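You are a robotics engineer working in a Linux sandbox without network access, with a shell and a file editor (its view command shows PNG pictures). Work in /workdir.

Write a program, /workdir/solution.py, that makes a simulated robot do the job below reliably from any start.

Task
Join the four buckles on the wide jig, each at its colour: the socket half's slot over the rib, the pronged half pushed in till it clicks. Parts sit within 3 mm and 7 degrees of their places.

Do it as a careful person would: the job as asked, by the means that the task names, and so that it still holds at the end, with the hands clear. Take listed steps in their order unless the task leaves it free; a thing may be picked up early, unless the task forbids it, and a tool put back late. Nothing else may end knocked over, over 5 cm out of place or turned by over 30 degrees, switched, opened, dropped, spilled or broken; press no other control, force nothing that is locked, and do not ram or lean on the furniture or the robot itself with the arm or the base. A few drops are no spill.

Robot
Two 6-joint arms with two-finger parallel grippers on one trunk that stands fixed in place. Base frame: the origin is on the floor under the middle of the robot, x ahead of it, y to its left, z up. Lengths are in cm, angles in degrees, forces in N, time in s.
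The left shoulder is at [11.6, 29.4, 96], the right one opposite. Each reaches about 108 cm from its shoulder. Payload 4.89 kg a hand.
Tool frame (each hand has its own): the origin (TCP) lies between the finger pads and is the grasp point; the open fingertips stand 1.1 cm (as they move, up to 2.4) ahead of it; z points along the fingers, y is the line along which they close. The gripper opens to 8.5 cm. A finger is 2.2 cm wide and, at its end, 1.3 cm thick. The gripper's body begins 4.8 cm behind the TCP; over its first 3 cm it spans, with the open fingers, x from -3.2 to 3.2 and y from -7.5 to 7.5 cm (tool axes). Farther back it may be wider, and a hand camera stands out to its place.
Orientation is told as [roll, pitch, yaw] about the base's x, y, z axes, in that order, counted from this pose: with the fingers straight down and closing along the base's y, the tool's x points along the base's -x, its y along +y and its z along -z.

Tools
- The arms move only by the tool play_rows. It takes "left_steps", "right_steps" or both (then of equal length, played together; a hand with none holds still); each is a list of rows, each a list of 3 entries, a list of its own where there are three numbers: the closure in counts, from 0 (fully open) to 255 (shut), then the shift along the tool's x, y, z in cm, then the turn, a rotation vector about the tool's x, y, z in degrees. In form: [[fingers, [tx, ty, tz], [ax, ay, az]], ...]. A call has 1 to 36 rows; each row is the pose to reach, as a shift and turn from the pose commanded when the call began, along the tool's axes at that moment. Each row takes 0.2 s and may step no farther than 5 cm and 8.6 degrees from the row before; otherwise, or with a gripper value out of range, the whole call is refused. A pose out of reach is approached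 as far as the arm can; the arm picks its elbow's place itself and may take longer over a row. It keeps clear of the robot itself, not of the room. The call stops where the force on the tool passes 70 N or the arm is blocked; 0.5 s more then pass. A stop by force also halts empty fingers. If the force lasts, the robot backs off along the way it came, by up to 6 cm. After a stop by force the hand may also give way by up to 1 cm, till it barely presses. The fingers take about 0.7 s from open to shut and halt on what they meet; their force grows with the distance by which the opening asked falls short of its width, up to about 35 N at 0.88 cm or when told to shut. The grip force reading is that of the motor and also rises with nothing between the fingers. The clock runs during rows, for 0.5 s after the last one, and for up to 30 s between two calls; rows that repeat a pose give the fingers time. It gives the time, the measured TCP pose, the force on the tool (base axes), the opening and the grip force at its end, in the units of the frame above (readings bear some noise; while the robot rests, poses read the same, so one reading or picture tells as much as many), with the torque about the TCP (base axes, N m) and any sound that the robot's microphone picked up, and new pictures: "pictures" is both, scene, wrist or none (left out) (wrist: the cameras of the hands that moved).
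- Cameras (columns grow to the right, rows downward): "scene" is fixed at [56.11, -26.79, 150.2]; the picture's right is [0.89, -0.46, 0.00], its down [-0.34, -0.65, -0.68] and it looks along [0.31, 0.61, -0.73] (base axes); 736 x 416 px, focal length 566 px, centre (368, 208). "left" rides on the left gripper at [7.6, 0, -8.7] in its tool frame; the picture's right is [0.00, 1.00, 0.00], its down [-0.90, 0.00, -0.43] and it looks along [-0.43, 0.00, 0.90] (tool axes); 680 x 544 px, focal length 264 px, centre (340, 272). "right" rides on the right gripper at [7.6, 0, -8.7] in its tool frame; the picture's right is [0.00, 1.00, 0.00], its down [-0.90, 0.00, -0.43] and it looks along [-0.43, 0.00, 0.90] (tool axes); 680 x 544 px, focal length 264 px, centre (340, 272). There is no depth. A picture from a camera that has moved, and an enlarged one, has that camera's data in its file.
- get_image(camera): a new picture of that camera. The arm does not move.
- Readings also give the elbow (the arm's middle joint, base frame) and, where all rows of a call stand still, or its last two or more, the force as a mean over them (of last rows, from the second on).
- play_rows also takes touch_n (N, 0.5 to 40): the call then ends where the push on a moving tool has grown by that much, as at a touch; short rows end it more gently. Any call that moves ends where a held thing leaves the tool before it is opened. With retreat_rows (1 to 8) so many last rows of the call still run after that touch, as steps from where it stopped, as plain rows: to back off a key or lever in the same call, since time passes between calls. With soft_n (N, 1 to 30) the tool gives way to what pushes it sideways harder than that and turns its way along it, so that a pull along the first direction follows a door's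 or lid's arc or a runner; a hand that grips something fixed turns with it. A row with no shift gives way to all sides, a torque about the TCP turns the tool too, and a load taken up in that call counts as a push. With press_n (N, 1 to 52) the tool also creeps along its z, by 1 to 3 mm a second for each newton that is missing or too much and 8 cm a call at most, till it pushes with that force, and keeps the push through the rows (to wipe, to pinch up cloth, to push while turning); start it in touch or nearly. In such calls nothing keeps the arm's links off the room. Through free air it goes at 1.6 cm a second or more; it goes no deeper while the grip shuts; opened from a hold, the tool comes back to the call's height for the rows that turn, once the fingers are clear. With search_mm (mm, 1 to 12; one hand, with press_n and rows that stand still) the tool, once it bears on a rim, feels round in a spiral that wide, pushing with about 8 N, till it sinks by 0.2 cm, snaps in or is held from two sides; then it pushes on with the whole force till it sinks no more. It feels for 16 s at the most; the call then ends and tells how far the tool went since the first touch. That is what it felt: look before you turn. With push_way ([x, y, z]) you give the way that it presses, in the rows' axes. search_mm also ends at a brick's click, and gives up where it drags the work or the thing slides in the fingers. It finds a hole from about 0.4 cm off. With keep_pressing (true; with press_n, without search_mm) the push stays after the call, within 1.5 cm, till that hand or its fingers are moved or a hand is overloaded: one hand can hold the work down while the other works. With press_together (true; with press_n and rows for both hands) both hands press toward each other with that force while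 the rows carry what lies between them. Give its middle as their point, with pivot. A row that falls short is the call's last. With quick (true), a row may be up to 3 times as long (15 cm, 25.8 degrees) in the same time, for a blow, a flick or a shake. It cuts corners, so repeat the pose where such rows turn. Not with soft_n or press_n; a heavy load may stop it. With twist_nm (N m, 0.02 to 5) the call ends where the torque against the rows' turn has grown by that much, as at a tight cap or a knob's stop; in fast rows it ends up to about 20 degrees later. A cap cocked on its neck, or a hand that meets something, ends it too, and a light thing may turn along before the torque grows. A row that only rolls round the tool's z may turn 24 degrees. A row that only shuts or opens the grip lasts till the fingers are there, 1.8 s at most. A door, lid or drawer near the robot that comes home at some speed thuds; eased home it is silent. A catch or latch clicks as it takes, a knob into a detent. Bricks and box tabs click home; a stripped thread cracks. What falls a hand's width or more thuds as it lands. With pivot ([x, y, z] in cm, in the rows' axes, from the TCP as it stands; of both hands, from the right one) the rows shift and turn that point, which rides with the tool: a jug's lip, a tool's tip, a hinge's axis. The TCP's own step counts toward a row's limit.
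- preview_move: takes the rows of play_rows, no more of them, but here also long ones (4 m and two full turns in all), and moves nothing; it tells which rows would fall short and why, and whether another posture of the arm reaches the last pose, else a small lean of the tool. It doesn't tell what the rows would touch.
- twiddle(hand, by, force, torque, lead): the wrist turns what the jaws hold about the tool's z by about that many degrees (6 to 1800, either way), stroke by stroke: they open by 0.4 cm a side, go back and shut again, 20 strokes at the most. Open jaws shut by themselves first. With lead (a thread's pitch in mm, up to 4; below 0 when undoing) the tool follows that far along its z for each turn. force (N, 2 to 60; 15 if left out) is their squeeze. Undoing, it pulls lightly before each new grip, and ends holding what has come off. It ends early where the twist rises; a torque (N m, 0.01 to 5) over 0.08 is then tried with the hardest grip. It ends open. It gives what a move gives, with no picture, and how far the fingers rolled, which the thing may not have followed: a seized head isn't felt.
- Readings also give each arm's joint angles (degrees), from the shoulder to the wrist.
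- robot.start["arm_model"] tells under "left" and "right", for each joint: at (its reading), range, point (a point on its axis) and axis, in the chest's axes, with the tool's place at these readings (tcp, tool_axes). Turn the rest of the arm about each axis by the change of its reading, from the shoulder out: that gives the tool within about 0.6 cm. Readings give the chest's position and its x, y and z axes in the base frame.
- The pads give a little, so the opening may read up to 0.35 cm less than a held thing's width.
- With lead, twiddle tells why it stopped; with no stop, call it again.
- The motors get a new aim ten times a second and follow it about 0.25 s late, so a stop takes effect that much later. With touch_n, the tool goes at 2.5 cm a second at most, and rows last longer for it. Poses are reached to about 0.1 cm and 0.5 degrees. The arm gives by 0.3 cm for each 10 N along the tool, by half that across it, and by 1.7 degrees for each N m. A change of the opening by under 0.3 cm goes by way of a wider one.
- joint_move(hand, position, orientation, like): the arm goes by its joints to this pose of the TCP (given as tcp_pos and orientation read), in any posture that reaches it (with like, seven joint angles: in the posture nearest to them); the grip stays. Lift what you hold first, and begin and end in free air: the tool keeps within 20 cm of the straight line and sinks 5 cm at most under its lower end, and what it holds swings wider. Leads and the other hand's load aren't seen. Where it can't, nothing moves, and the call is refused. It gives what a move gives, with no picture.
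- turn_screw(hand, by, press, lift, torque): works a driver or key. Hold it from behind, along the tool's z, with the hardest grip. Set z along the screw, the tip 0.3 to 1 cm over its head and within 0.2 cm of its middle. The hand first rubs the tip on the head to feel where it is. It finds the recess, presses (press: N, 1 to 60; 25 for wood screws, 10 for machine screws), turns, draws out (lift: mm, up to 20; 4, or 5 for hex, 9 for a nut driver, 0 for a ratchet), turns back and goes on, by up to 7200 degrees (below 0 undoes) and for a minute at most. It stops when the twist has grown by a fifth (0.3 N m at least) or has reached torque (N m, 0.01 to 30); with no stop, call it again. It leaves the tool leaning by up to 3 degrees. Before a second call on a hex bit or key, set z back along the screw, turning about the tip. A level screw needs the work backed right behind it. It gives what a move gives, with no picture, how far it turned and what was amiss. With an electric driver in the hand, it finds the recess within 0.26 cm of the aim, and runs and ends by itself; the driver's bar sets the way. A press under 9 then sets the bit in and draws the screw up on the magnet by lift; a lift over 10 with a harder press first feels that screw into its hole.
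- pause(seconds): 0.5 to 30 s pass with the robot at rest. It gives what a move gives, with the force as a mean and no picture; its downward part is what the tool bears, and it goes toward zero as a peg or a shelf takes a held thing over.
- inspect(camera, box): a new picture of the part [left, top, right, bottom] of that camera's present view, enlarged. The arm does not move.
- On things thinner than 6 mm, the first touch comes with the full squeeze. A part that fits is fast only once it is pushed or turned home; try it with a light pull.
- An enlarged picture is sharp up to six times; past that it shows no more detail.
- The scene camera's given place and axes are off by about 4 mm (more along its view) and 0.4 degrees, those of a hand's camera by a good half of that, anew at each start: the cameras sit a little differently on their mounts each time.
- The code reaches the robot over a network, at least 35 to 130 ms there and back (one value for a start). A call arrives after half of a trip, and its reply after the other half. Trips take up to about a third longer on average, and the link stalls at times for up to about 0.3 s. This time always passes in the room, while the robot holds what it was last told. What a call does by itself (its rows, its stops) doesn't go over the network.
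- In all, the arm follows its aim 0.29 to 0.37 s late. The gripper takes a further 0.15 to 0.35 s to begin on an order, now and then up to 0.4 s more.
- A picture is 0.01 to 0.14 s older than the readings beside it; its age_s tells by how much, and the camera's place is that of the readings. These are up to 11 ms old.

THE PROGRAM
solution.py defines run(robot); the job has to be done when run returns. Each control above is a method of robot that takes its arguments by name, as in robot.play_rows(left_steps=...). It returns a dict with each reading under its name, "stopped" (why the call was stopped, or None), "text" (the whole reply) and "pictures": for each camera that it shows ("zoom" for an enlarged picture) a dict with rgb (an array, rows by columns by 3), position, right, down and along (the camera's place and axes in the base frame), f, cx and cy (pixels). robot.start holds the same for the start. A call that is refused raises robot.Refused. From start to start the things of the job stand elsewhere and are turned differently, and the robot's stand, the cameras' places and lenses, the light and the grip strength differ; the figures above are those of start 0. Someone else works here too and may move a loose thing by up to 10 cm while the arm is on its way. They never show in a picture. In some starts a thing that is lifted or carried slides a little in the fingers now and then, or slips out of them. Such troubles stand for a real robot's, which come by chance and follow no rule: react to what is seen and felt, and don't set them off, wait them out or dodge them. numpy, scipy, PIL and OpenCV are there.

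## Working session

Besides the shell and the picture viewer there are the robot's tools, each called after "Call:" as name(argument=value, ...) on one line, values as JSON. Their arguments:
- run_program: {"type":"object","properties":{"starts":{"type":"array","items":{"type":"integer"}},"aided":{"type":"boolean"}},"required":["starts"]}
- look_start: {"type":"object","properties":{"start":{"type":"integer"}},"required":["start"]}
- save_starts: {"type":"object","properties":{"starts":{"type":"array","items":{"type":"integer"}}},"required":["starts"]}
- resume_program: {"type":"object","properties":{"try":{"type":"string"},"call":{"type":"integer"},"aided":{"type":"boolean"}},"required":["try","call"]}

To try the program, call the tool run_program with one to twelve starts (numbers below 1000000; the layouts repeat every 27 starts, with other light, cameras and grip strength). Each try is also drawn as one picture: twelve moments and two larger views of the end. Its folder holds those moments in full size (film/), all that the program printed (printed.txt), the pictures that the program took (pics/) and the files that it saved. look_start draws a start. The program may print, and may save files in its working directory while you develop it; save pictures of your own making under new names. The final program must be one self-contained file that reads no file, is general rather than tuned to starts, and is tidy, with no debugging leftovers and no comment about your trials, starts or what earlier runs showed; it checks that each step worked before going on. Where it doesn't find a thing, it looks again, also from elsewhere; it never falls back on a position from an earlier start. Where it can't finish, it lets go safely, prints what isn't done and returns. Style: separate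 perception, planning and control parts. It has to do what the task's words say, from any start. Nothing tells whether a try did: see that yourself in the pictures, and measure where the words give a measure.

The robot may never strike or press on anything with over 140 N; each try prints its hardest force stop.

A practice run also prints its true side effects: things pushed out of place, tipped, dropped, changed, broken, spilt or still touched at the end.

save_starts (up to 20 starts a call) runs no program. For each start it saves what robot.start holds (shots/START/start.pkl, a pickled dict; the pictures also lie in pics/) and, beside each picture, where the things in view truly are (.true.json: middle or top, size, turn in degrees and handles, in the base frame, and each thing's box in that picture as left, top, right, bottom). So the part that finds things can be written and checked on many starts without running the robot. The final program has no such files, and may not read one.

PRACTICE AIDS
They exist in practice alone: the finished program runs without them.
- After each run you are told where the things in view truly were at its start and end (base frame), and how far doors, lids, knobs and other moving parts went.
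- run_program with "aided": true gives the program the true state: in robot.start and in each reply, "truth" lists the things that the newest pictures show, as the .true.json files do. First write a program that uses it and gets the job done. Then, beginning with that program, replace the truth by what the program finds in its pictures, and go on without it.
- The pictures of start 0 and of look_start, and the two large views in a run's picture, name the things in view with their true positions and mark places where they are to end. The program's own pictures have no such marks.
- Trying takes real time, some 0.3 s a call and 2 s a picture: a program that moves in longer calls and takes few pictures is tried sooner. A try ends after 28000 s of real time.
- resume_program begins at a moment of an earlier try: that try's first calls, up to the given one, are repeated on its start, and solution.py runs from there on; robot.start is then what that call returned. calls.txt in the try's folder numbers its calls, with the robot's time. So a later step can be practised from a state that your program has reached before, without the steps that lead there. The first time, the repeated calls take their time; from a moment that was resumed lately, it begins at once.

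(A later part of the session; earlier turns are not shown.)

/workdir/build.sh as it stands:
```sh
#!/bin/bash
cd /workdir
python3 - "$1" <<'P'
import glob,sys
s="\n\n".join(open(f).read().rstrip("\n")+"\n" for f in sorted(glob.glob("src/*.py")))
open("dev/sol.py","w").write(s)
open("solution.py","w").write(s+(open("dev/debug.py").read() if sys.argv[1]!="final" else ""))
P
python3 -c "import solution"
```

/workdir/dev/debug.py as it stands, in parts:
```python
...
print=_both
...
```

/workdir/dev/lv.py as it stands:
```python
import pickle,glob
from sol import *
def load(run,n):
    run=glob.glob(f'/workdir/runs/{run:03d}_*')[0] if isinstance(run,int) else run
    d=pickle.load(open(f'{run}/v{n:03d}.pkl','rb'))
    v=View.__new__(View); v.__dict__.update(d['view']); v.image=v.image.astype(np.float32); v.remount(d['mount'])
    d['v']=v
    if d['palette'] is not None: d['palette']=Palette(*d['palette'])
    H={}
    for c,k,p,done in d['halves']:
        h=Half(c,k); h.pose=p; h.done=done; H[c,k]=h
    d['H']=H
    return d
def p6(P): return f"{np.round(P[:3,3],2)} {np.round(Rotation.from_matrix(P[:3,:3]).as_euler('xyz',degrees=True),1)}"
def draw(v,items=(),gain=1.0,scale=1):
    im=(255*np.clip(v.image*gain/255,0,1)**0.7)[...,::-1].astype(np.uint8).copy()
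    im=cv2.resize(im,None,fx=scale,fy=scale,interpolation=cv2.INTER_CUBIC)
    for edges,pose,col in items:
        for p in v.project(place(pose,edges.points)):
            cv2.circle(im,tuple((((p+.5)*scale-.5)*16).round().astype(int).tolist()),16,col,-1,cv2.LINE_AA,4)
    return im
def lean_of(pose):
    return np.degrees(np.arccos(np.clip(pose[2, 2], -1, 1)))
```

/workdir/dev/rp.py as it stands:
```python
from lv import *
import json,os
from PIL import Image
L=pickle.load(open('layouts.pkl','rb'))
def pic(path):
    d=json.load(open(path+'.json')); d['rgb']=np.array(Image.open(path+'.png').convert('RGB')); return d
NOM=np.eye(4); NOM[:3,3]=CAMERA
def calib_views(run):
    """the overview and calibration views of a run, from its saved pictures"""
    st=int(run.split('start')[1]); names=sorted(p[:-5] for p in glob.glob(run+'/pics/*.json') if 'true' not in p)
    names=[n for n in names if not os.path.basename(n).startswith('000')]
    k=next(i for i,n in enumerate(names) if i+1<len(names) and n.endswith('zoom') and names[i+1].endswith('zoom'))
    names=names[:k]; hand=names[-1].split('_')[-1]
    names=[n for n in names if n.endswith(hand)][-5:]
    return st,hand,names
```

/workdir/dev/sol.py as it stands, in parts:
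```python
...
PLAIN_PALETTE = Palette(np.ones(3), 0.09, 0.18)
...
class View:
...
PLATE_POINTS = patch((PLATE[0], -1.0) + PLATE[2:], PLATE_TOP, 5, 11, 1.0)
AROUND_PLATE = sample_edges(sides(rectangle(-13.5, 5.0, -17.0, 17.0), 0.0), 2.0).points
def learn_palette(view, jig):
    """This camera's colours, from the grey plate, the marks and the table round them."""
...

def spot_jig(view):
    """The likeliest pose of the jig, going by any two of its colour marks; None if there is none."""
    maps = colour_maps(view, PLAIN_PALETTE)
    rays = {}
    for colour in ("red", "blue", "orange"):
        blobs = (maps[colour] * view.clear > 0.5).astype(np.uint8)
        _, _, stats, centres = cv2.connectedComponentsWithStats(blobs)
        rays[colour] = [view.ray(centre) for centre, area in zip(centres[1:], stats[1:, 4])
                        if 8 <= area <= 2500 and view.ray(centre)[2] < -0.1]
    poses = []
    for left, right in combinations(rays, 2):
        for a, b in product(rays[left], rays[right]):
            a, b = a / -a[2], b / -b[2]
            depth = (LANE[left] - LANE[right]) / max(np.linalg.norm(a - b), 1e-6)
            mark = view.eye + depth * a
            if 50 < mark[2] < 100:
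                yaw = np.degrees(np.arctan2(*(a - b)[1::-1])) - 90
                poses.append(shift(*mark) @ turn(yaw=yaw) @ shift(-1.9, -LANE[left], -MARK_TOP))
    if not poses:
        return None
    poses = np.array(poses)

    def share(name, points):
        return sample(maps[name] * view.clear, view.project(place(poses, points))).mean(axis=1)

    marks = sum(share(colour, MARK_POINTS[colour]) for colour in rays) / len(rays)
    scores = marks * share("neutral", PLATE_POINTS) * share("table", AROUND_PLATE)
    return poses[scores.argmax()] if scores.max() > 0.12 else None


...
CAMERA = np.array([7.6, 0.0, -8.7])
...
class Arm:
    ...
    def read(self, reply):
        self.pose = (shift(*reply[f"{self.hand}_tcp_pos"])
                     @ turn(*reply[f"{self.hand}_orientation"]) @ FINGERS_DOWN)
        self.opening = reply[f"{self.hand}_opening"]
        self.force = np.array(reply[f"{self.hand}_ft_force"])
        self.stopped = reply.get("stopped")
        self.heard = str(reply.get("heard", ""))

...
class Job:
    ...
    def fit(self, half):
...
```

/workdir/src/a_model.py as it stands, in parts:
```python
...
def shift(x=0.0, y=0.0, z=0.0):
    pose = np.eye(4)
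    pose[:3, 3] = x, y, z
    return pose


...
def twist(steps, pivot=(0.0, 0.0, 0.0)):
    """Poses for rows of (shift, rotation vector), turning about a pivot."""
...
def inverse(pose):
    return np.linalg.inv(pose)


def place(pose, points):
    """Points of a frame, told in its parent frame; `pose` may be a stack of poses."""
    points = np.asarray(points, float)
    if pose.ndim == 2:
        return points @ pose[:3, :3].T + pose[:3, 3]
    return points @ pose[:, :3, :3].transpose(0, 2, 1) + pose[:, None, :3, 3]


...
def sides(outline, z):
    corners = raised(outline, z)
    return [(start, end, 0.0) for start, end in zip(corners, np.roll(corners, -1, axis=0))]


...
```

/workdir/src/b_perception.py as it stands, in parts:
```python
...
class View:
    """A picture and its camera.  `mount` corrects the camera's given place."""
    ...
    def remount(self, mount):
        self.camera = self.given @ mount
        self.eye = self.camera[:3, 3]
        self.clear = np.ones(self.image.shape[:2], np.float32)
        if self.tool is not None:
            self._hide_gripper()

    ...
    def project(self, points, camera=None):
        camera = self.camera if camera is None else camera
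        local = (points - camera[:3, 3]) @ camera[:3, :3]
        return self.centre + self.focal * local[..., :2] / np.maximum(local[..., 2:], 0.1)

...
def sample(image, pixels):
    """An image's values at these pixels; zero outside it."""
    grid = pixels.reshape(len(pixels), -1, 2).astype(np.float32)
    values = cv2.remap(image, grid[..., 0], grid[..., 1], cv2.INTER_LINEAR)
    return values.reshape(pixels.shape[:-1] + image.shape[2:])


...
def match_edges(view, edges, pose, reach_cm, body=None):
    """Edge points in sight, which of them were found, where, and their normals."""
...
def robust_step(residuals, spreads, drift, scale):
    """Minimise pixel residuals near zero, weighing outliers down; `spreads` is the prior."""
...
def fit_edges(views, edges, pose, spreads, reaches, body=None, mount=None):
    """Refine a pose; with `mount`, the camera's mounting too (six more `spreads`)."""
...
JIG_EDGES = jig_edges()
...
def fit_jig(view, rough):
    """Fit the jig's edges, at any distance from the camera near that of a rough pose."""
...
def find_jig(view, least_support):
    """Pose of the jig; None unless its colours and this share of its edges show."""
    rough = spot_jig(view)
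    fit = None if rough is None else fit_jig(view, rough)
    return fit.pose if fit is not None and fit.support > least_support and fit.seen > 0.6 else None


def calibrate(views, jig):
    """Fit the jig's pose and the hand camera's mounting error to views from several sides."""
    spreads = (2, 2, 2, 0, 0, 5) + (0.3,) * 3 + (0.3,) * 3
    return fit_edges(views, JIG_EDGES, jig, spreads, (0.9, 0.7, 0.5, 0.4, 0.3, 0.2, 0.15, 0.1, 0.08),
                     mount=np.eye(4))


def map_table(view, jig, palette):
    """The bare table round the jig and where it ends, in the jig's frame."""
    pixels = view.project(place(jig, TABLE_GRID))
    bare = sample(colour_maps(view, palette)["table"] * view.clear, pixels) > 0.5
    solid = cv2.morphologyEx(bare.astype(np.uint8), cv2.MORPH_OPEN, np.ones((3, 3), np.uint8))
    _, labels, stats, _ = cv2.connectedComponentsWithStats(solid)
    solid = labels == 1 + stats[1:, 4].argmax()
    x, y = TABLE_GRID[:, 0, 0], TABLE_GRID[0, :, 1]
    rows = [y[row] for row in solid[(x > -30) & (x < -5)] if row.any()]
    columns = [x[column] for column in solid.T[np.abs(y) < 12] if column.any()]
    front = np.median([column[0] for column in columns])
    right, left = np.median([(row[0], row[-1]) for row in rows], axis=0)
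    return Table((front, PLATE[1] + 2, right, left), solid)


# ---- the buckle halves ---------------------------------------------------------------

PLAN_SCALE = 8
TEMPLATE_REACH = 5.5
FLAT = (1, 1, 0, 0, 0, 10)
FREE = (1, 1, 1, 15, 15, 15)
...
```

```bash
cd /workdir && python3 - <<'P'
p='src/b_perception.py'; s=open(p).read()
old=s[s.index("def calibrate("):s.index("def map_table(")]
new='''def calibrate(views, jig):
    """Fit the jig's pose and the hand camera's mounting error to views from several sides.

    Each view is first fitted alone, so that the joint fit starts with the right edges paired.
    """
    spreads = np.array((2, 2, 2, 0, 0, 5) + (0.3,) * 3 + (0.3,) * 3)
    sightings = []
    for view in views:
        alone = fit_jig(view, find_jig(view, 0.6) or jig)
        pixels = view.project(place(alone.pose, JIG_EDGES.points))
        in_sight = sample(view.clear, pixels) > 0.99
        if alone.support > 0.7:
            sightings.append((view, in_sight, pixels[in_sight]))

    def residuals(step):
        points, mount = place(jig @ twist(step[:6])[0], JIG_EDGES.points), twist(step[6:])[0]
        return np.concatenate([(view.project(points[in_sight], view.given @ mount) - pixels).ravel()
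                               for view, in_sight, pixels in sightings])

    step = robust_step(residuals, spreads, np.zeros(12), 2.0)
    mount = twist(step[6:])[0]
    for view in views:
        view.remount(mount)
    return fit_edges(views, JIG_EDGES, jig @ twist(step[:6])[0], spreads, (0.3, 0.2, 0.15, 0.1, 0.08), mount=mount)


'''
new=new.replace("fit_jig(view, find_jig(view, 0.6) or jig)","fit_jig(view, jig)")
s=s.replace(old,new); open(p,'w').write(s)
P
./build.sh dev; cd dev; cat > t22.py <<'P'
import os
os.environ['OMP_NUM_THREADS']='1'; os.environ['OPENBLAS_NUM_THREADS']='1'
from rp import *
import sys,time
from multiprocessing import Pool
def old(views,jig):
    return fit_edges(views,JIG_EDGES,jig,(2,2,2,0,0,5)+(0.3,)*6,(0.9,0.7,0.5,0.4,0.3,0.2,0.15,0.1,0.08),mount=np.eye(4))
def job(run):
    try: st,hand,names=calib_views(run)
    except StopIteration: return []
    n=os.path.basename
    first=pic(run+'/pics/000_'+hand); 
    tool0={'left':shift(46.39,45.08,98.59),'right':shift(56.04,0.35,106.38)}
    cam=np.eye(4); cam[:3,3]=CAMERA; cam[:3,:3]=Rotation.from_euler('xyz',[-25.4,0,90],degrees=True).as_matrix()
    P=[pic(x) for x in names]; true=L[st%27]['jig']; out=[]
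    P=[p for p in P if np.linalg.norm(np.array(p['position'])-true[:3,3])<52 and p['along'][2]<-0.75]
    def mk(e):
        V=[]
        for p in P:
            v=View(p); tool=v.given@inverse(cam); v=View(p,tool,8.52); v.given=v.given@e; v.remount(np.eye(4)); V.append(v)
        return V
    rng=np.random.default_rng(st); ref=None
    for k in range(3):
        e=np.eye(4) if k==0 else twist(np.r_[rng.normal(0,0.25,3),rng.normal(0,0.25,3)])[0]
        V=mk(e); j0=find_jig(V[0],0.6)
        if j0 is None: out.append((n(run),k,'none')); continue
        row=[n(run),k,len(V)]
        for f in (old,calibrate):
            V=mk(e); t=time.time(); fit,m=f(V,j0); t=time.time()-t
            M=[match_edges(v,JIG_EDGES,fit.pose,0.035) for v in V]
            row.append((fit.pose[:3,3]-true[:3,3],fit.support,min(x[1].sum()/x[0].sum() for x in M),(e@m)[:3,3],t))
        out.append(row)
    return out
if __name__=='__main__':
    runs=sorted(glob.glob('/workdir/runs/01[013479]_*'))
    R=sum(Pool(2).map(job,runs),[]); pickle.dump(R,open('t22.pkl','wb'))
    print([r for r in R if r[2]=='none']); R=[r for r in R if r[2]!='none']
    for i,name in((3,'old'),(4,'new')):
        for ks in((0,),(1,2)):
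            S=[r for r in R if r[1] in ks]; E=np.array([r[i][0] for r in S]); bad=np.linalg.norm(E,axis=1)>0.4
            print(name,ks,len(S),'bad',[(r[0],r[1],round(r[i][1],2),round(r[i][2],2)) for r,b in zip(S,bad) if b][:12],bad.sum())
            print('    err sd',E[~bad].std(0).round(3),'mean',E[~bad].mean(0).round(3),'max',abs(E[~bad]).max(0).round(2),'min sup',np.min([r[i][1:3] for r,b in zip(S,bad) if not b],0).round(2),'t',round(np.mean([r[i][4] for r in S]),1))
    D=np.array([r[3][0]-r[4][0] for r in R if r[1]==0 and np.linalg.norm(r[3][0])<0.4]); print('old-new',D.std(0).round(3),abs(D).max(0).round(3))
P
time timeout 570 python3 t22.py
```

```text
[]
old (0,) 63 bad [('019_start402', 0, np.float64(0.89), np.float64(0.58))] 1
    err sd [0.063 0.061 0.049] mean [ 0.063  0.06  -0.057] max [0.19 0.18 0.15] min sup [0.95 0.85] t 0.4
old (1, 2) 126 bad [('010_start0', 2, np.float64(0.82), np.float64(0.49)), ('011_start10', 1, np.float64(0.87), np.float64(0.59)), ('011_start11', 1, np.float64(0.9), np.float64(0.63)), ('011_start13', 1, np.float64(0.72), np.float64(0.5)), ('011_start2', 2, np.float64(0.82), np.float64(0.45)), ('011_start20', 2, np.float64(0.83), np.float64(0.56)), ('011_start21', 2, np.float64(0.79), np.float64(0.43)), ('011_start25', 1, np.float64(0.88), np.float64(0.64)), ('011_start3', 1, np.float64(0.78), np.float64(0.47)), ('011_start3', 2, np.float64(0.73), np.float64(0.35)), ('013_start12', 2, np.float64(0.86), np.float64(0.49)), ('013_start22', 2, np.float64(0.88), np.float64(0.59))] 35
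    err sd [0.066 0.06  0.056] mean [ 0.068  0.067 -0.052] max [0.19 0.18 0.18] min sup [0.84 0.44] t 0.4
new (0,) 63 bad [] 0
    err sd [0.063 0.06  0.049] mean [ 0.063  0.06  -0.056] max [0.19 0.18 0.15] min sup [0.96 0.85] t 1.8
new (1, 2) 126 bad [('011_start10', 1, np.float64(0.87), np.float64(0.59)), ('011_start13', 1, np.float64(0.67), np.float64(0.27)), ('011_start20', 2, np.float64(0.84), np.float64(0.56)), ('011_start21', 2, np.float64(0.87), np.float64(0.59)), ('011_start3', 1, np.float64(0.76), np.float64(0.36)), ('011_start3', 2, np.float64(0.71), np.float64(0.34)), ('013_start12', 2, np.float64(0.86), np.float64(0.5)), ('013_start26', 1, np.float64(0.77), np.float64(0.5)), ('013_start5', 1, np.float64(0.91), np.float64(0.58)), ('014_start31', 2, np.float64(0.8), np.float64(0.6)), ('014_start37', 2, np.float64(0.81), np.float64(0.45)), ('017_start301', 1, np.float64(0.88), np.float64(0.57))] 19
    err sd [0.066 0.062 0.062] mean [ 0.061  0.06  -0.05 ] max [0.19 0.18 0.25] min sup [0.85 0.62] t 1.7
old-new [0.    0.    0.001] [0.001 0.002 0.006]
real	4m12.435s
user	7m27.824s
sys	0m38.851s
```

```bash
cd /workdir && python3 - <<'P'
p='src/b_perception.py'; s=open(p).read()
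old=s[s.index("def calibrate("):s.index("def map_table(")]
new='''def calibrate(views, jig):
    """Fit the jig's pose and the hand camera's mounting error to views from several sides.

    The jig is first found in each view alone, so that the joint fit pairs the right edges.
    """
    spreads = np.array((2, 2, 2, 0, 0, 5) + (0.3,) * 6)
    sightings = []
    for view in views:
        alone = find_jig(view, least_support=0.7)
        if alone is not None:
            pixels = view.project(place(alone, JIG_EDGES.points))
            in_sight = sample(view.clear, pixels) > 0.99
            sightings.append((view, in_sight, pixels[in_sight]))

    def residuals(step):
        points, mount = place(jig @ twist(step[:6])[0], JIG_EDGES.points), twist(step[6:])[0]
        return np.concatenate([(view.project(points[in_sight], view.given @ mount) - pixels).ravel()
                               for view, in_sight, pixels in sightings])

    step = robust_step(residuals, spreads, np.zeros(12), 2.0)
    pose, mount = jig @ twist(step[:6])[0], twist(step[6:])[0]
    for view in views:
        view.remount(mount)
    return fit_edges(views, JIG_EDGES, pose, spreads, (0.3, 0.2, 0.15, 0.1, 0.08), mount=mount)


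'''
s=s.replace(old,new); open(p,'w').write(s)
P
./build.sh dev; cd dev; cat > t23.py <<'P'
import os
os.environ['OMP_NUM_THREADS']='1'; os.environ['OPENBLAS_NUM_THREADS']='1'
from rp import *
import sys,time,sol
from multiprocessing import Pool
LOG=[]
_f=sol.fit_jig
def g(v,r):
    f=_f(v,r); LOG.append((round(float(f.support),2),round(float(f.seen),2))); return f
sol.fit_jig=g
def job(run):
    try: st,hand,names=calib_views(run)
    except StopIteration: return []
    cam=np.eye(4); cam[:3,3]=CAMERA; cam[:3,:3]=Rotation.from_euler('xyz',[-25.4,0,90],degrees=True).as_matrix()
    P=[pic(x) for x in names]; true=L[st%27]['jig']; out=[]
    P=[p for p in P if np.linalg.norm(np.array(p['position'])-true[:3,3])<52 and p['along'][2]<-0.75]
    def mk(e):
        V=[]
        for p in P:
            v=View(p); tool=v.given@inverse(cam); v=View(p,tool,8.52); v.given=v.given@e; v.remount(np.eye(4)); V.append(v)
        return V
    rng=np.random.default_rng(st)
    for k in range(3):
        e=np.eye(4) if k==0 else twist(np.r_[rng.normal(0,0.25,3),rng.normal(0,0.25,3)])[0]
        V=mk(e); j0=find_jig(V[0],0.6); LOG.clear()
        fit,m=calibrate(V,j0)
        M=[match_edges(v,JIG_EDGES,fit.pose,0.035) for v in V]
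        out.append((os.path.basename(run),k,len(V),fit.pose[:3,3]-true[:3,3],float(fit.support),float(min(x[1].sum()/x[0].sum() for x in M)),(e@m)[:3,3],list(LOG)))
    return out
if __name__=='__main__':
    runs=sorted(glob.glob('/workdir/runs/01[013479]_*'))
    R=sum(Pool(2).map(job,runs),[]); pickle.dump(R,open('t23.pkl','wb'))
    for ks in((0,),(1,2)):
        S=[r for r in R if r[1] in ks]; E=np.array([r[3] for r in S]); bad=np.linalg.norm(E,axis=1)>0.4
        print(ks,len(S),'bad',bad.sum())
        for r,b in zip(S,bad):
            if b or r[5]<0.8: print('   ',r[:3],r[3].round(2),round(r[4],2),round(r[5],2),r[7])
        print('    err sd',E[~bad].std(0).round(3),'mean',E[~bad].mean(0).round(3),'max',abs(E[~bad]).max(0).round(2),'min sup',np.min([r[4:6] for r,b in zip(S,bad) if not b],0).round(2))
        import collections
        print('    views/usable',collections.Counter((r[2],sum(s>0.7 and n>0.6 for s,n in r[7])) for r in S))
    print('mount sd',np.std([r[6] for r in R if r[1]==0],0).round(2),'max',np.abs([r[6] for r in R if r[1]==0]).max(0).round(2))
P
time timeout 570 python3 t23.py
```

```text
(0,) 63 bad 0
    err sd [0.063 0.06  0.049] mean [ 0.063  0.06  -0.056] max [0.19 0.18 0.15] min sup [0.96 0.85]
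    views/usable Counter({(5, 5): 54, (4, 4): 7, (5, 4): 1, (5, 3): 1})
(1, 2) 126 bad 0
    ('017_start324', 2, 5) [ 0.14  0.02 -0.36] 0.92 0.61 [(0.94, 1.0), (0.99, 1.0), (1.0, 0.97)]
    err sd [0.063 0.06  0.056] mean [ 0.064  0.06  -0.058] max [0.19 0.18 0.36] min sup [0.92 0.61]
    views/usable Counter({(5, 5): 107, (4, 4): 13, (5, 4): 3, (5, 3): 2, (4, 3): 1})
mount sd [0.14 0.13 0.32] max [0.34 0.3  1.05]
real	3m37.115s
user	6m15.255s
sys	0m45.681s
```

```bash
cd /workdir/dev && cat > t24.py <<'P'
from rp import *
import sol,inspect
R=pickle.load(open('t23.pkl','rb'))
print([(r[0],r[1],r[7]) for r in R if sum(s>0.7 and n>0.6 for s,n in r[7])<r[2]])
src=inspect.getsource(sol.spot_jig).replace("return poses[scores.argmax()] if scores.max() > 0.12 else None","k=scores.argmax(); return p6(poses[k]),scores.max(),marks[k],share('neutral', PLATE_POINTS)[k],share('table', AROUND_PLATE)[k]").replace("def spot_jig(view)","def spot2(view,PLAIN_PALETTE)")
exec(src)
cam=np.eye(4); cam[:3,3]=CAMERA; cam[:3,:3]=Rotation.from_euler('xyz',[-25.4,0,90],degrees=True).as_matrix()
ims=[]
for run in sorted({r[0] for r in R if r[1]==0 and sum(s>0.7 and n>0.6 for s,n in r[7])<r[2]}):
    st,hand,names=calib_views('/workdir/runs/'+run); V=[]
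    for n in names:
        p=pic(n); V.append(View(p,View(p).given@inverse(cam),8.52))
    pal=learn_palette(V[0],find_jig(V[0],0.6)); print(run,pal)
    for v in V: print('   ',spot2(v,PLAIN_PALETTE),'|',spot2(v,pal))
    ims.append(np.hstack([cv2.resize(v.image[...,::-1].astype(np.uint8),None,fx=.55,fy=.55) for v in V]))
cv2.imwrite('m1.png',np.vstack(ims))
P
python3 t24.py | sed 's/np.float[0-9]*//g'
```

```text
[('010_start0', 0, [(0.98, 0.96), (1.0, 1.0), (1.0, 0.66), (1.0, 0.97)]), ('014_start40', 2, [(0.97, 1.0), (1.0, 0.71), (0.99, 0.97)]), ('017_start310', 2, [(1.0, 0.97), (1.0, 1.0), (1.0, 0.72), (1.0, 0.97)]), ('017_start324', 0, [(0.96, 1.0), (1.0, 1.0), (1.0, 0.97)]), ('017_start324', 1, [(0.99, 0.92), (1.0, 1.0), (1.0, 0.97)]), ('017_start324', 2, [(0.94, 1.0), (0.99, 1.0), (1.0, 0.97)]), ('019_start405', 1, [(1.0, 0.91), (0.98, 1.0), (0.99, 0.65), (1.0, 0.97)]), ('019_start405', 2, [(1.0, 0.97), (1.0, 1.0), (1.0, 0.66), (1.0, 0.97)])]
010_start0 Palette(white=array([1.0460409, 1.0268366, 0.9271223], dtype=float32), green=(0.046700686), orange_hue=0.17014586925506592)
    ('[95.58 27.1  74.32] [0.  0.  0.1]', (0.34181756), (1.0), (1.0), (0.34181756)) | ('[95.53 27.1  74.48] [0.  0.  0.7]', (0.37693676), (0.9998478), (1.0), (0.37699413))
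    ('[95.52 27.1  74.23] [0.  0.  0.2]', (0.5367674), (1.0), (1.0), (0.5367674)) | ('[95.54 27.16 74.2 ] [0.  0.  0.2]', (0.5413422), (1.0), (1.0), (0.5413422))
    ('[95.27 27.56 74.04] [0.  0.  0.1]', (0.11776681), (0.6666667), (0.6363636), (0.2775932)) | ('[95.27 27.55 74.02] [0.  0.  0.1]', (0.12237689), (0.6666667), (0.6363636), (0.2884598))
    ('[95.88 27.28 74.3 ] [ 0.  0. -0.]', (0.12026471), (0.6666667), (0.6363636), (0.2834811)) | ('[95.87 27.28 74.3 ] [ 0.  0. -0.]', (0.121895306), (0.6666667), (0.6363636), (0.28732464))
    ('[95.66 27.84 74.16] [ 0.  0. -0.]', (0.4449625), (1.0), (0.90909094), (0.48945874)) | ('[95.66 27.83 74.16] [0. 0. 0.]', (0.44308707), (1.0), (0.90909094), (0.48739576))
017_start324 Palette(white=array([1.0262288 , 1.0160888 , 0.95768225], dtype=float32), green=(0.051955342), orange_hue=0.1595579832792282)
    ('[95.49 27.7  73.79] [0.  0.  0.1]', (0.3391202), (1.0), (1.0), (0.3391202)) | ('[95.3  27.6  74.04] [0.  0.  0.2]', (0.35714823), (0.9981931), (1.0), (0.35779473))
    ('[95.5  27.69 73.67] [0.  0.  0.1]', (0.5161221), (1.0), (1.0), (0.5161221)) | ('[95.45 27.66 73.77] [0.  0.  0.2]', (0.5203747), (1.0), (1.0), (0.5203747))
    ('[95.86 27.77 73.6 ] [0.  0.  0.2]', (0.11140786), (0.6666667), (0.6363636), (0.26260424)) | ('[95.86 27.76 73.6 ] [0.  0.  0.2]', (0.119853005), (0.6666667), (0.6363636), (0.28251064))
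    ('[95.36 27.19 73.83] [0.  0.  0.1]', (0.1164115), (0.6666667), (0.6363636), (0.27439854)) | ('[95.38 27.2  73.79] [0.  0.  0.1]', (0.118628375), (0.6666667), (0.6363636), (0.27962402))
    ('[95.74 27.12 73.84] [0.  0.  0.2]', (0.4433567), (1.0), (0.94545454), (0.46893495)) | ('[95.72 27.12 73.87] [0.  0.  0.2]', (0.44915798), (1.0), (0.94545454), (0.47507095))
```

View /workdir/dev/m1.png

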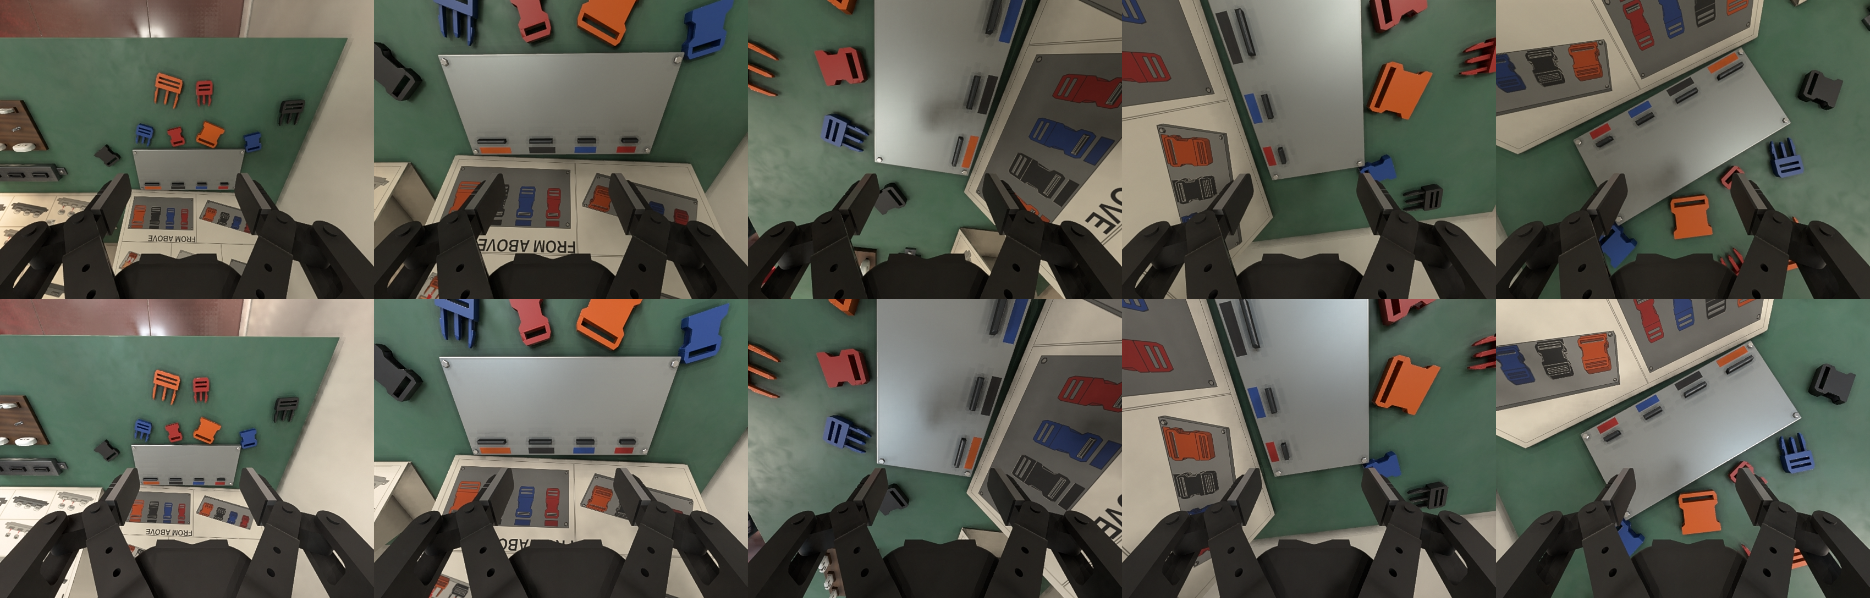

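```bash
cd /workdir && sed -i 's/if scores.max() > 0.12 else None/if scores.max() > 0.05 else None/' src/b_perception.py && ./build.sh dev && cd dev && python3 t19.py | cut -c1-330 && time timeout 500 python3 t23.py
```

```text
scene 70 true 67 lowest [(9, 0.63, 1.0, 0.5), (303, 0.63, 1.0, 1.0), (211, 0.75, 1.0, 2.3), (204, 0.76, 1.0, 0.3), (218, 0.78, 1.0, 0.3), (219, 0.8, 1.0, 0.5), (232, 0.81, 1.0, 0.2), (234, 0.83, 1.0, 1.5), (20, 0.84, 1.0, 0.8), (237, 0.85, 1.0, 1.1)] least seen [(0, 0.93, 1.0, 1.5), (1, 1.0, 1.0, 0.8), (2, 0.94, 1.0, 0.4), (3, 0
    false [(302, 0.69, 1.0, 11.5), (22, 0.45, 1.0, 40.5), (210, 0.4, 1.0, 25.6)]
hand 140 true 51 lowest [(213, 0.8, 1.0, 0.6), (211, 0.83, 0.77, 0.6), (214, 0.83, 0.97, 0.8), (13, 0.84, 0.8, 0.5), (237, 0.86, 1.0, 0.3), (228, 0.88, 1.0, 0.6), (402, 0.88, 0.79, 0.6), (205, 0.89, 0.98, 0.2), (215, 0.89, 0.68, 0.6), (225, 0.89, 0.88, 0.7)] least seen [(12, 0.98, 0.67, 0.6), (25, 0.99, 0.67, 0.5), (215, 0.89, 0
    false [(216, 0.6, 0.65, 14.9), (24, 0.54, 0.92, 26.5), (229, 0.53, 0.94, 26.5), (13, 0.52, 0.95, 26.4), (208, 0.5, 0.65, 19.7), (9, 0.49, 0.77, 45.6), (229, 0.46, 0.87, 24.4), (234, 0.46, 0.74, 29.8)]
views 32 true 13 lowest [(316, 0.85, 1.0, 0.5), (301, 0.89, 1.0, 0.4), (324, 0.93, 1.0, 0.4), (32, 0.94, 1.0, 0.7), (36, 0.95, 1.0, 1.2), (29, 0.96, 1.0, 0.4), (38, 0.97, 1.0, 0.6), (33, 0.98, 1.0, 0.5), (34, 0.98, 1.0, 0.7), (300, 0.98, 1.0, 0.6)] least seen [(29, 0.96, 1.0, 0.4), (32, 0.94, 1.0, 0.7), (33, 0.98, 1.0, 0.5), (34
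    false [(306, 0.51, 0.97, 51.1), (303, 0.5, 0.56, 52.3), (36, 0.46, 1.0, 44.6), (40, 0.46, 0.95, 34.6), (300, 0.45, 1.0, 41.7), (316, 0.44, 1.0, 23.7), (324, 0.43, 1.0, 18.2), (34, 0.4, 0.97, 54.4)]
overlook_jig 51 true 51 lowest [(40, 0.89, 0.95, 0.2), (2, 0.92, 1.0, 0.2), (301, 0.92, 1.0, 0.3), (6, 0.93, 0.96, 0.5), (13, 0.94, 1.0, 0.4), (35, 0.94, 0.99, 0.4), (31, 0.96, 1.0, 0.4), (324, 0.96, 1.0, 0.4), (32, 0.97, 1.0, 0.5), (34, 0.97, 1.0, 0.5)] least seen [(302, 1.0, 0.76, 0.7), (20, 1.0, 0.88, 0.3), (11, 1.0, 0.95, 0.
    false []
no start picture passes [9, 302, 219]
(0,) 63 bad 0
    err sd [0.063 0.06  0.049] mean [ 0.063  0.06  -0.056] max [0.19 0.18 0.15] min sup [0.96 0.85]
    views/usable Counter({(5, 5): 56, (4, 4): 7})
(1, 2) 126 bad 0
    err sd [0.063 0.06  0.049] mean [ 0.063  0.06  -0.056] max [0.19 0.18 0.15] min sup [0.96 0.85]
    views/usable Counter({(5, 5): 112, (4, 4): 14})
mount sd [0.14 0.13 0.32] max [0.34 0.3  1.05]
real	4m8.798s
user	7m1.099s
sys	0m56.966s
```

```bash
cd /workdir && ./build.sh dev && grep -n "scores.max() > 0.05" solution.py && sed -n '/^def find_jig/,/^def map_table/p' solution.py && grep -c INJECT solution.py
```

```text
523:    return poses[scores.argmax()] if scores.max() > 0.05 else None
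def find_jig(view, least_support):
    """Pose of the jig; None unless its colours and this share of its edges show."""
    rough = spot_jig(view)
    fit = None if rough is None else fit_jig(view, rough)
    return fit.pose if fit is not None and fit.support > least_support and fit.seen > 0.6 else None


def calibrate(views, jig):
    """Fit the jig's pose and the hand camera's mounting error to views from several sides.

    The jig is first found in each view alone, so that the joint fit pairs the right edges.
    """
    spreads = np.array((2, 2, 2, 0, 0, 5) + (0.3,) * 6)
    sightings = []
    for view in views:
        alone = find_jig(view, least_support=0.7)
        if alone is not None:
            pixels = view.project(place(alone, JIG_EDGES.points))
            in_sight = sample(view.clear, pixels) > 0.99
            sightings.append((view, in_sight, pixels[in_sight]))

    def residuals(step):
        points, mount = place(jig @ twist(step[:6])[0], JIG_EDGES.points), twist(step[6:])[0]
        return np.concatenate([(view.project(points[in_sight], view.given @ mount) - pixels).ravel()
                               for view, in_sight, pixels in sightings])

    step = robust_step(residuals, spreads, np.zeros(12), 2.0)
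    pose, mount = jig @ twist(step[:6])[0], twist(step[6:])[0]
    for view in views:
        view.remount(mount)
    return fit_edges(views, JIG_EDGES, pose, spreads, (0.3, 0.2, 0.15, 0.1, 0.08), mount=mount)


def map_table(view, jig, palette):
0
```

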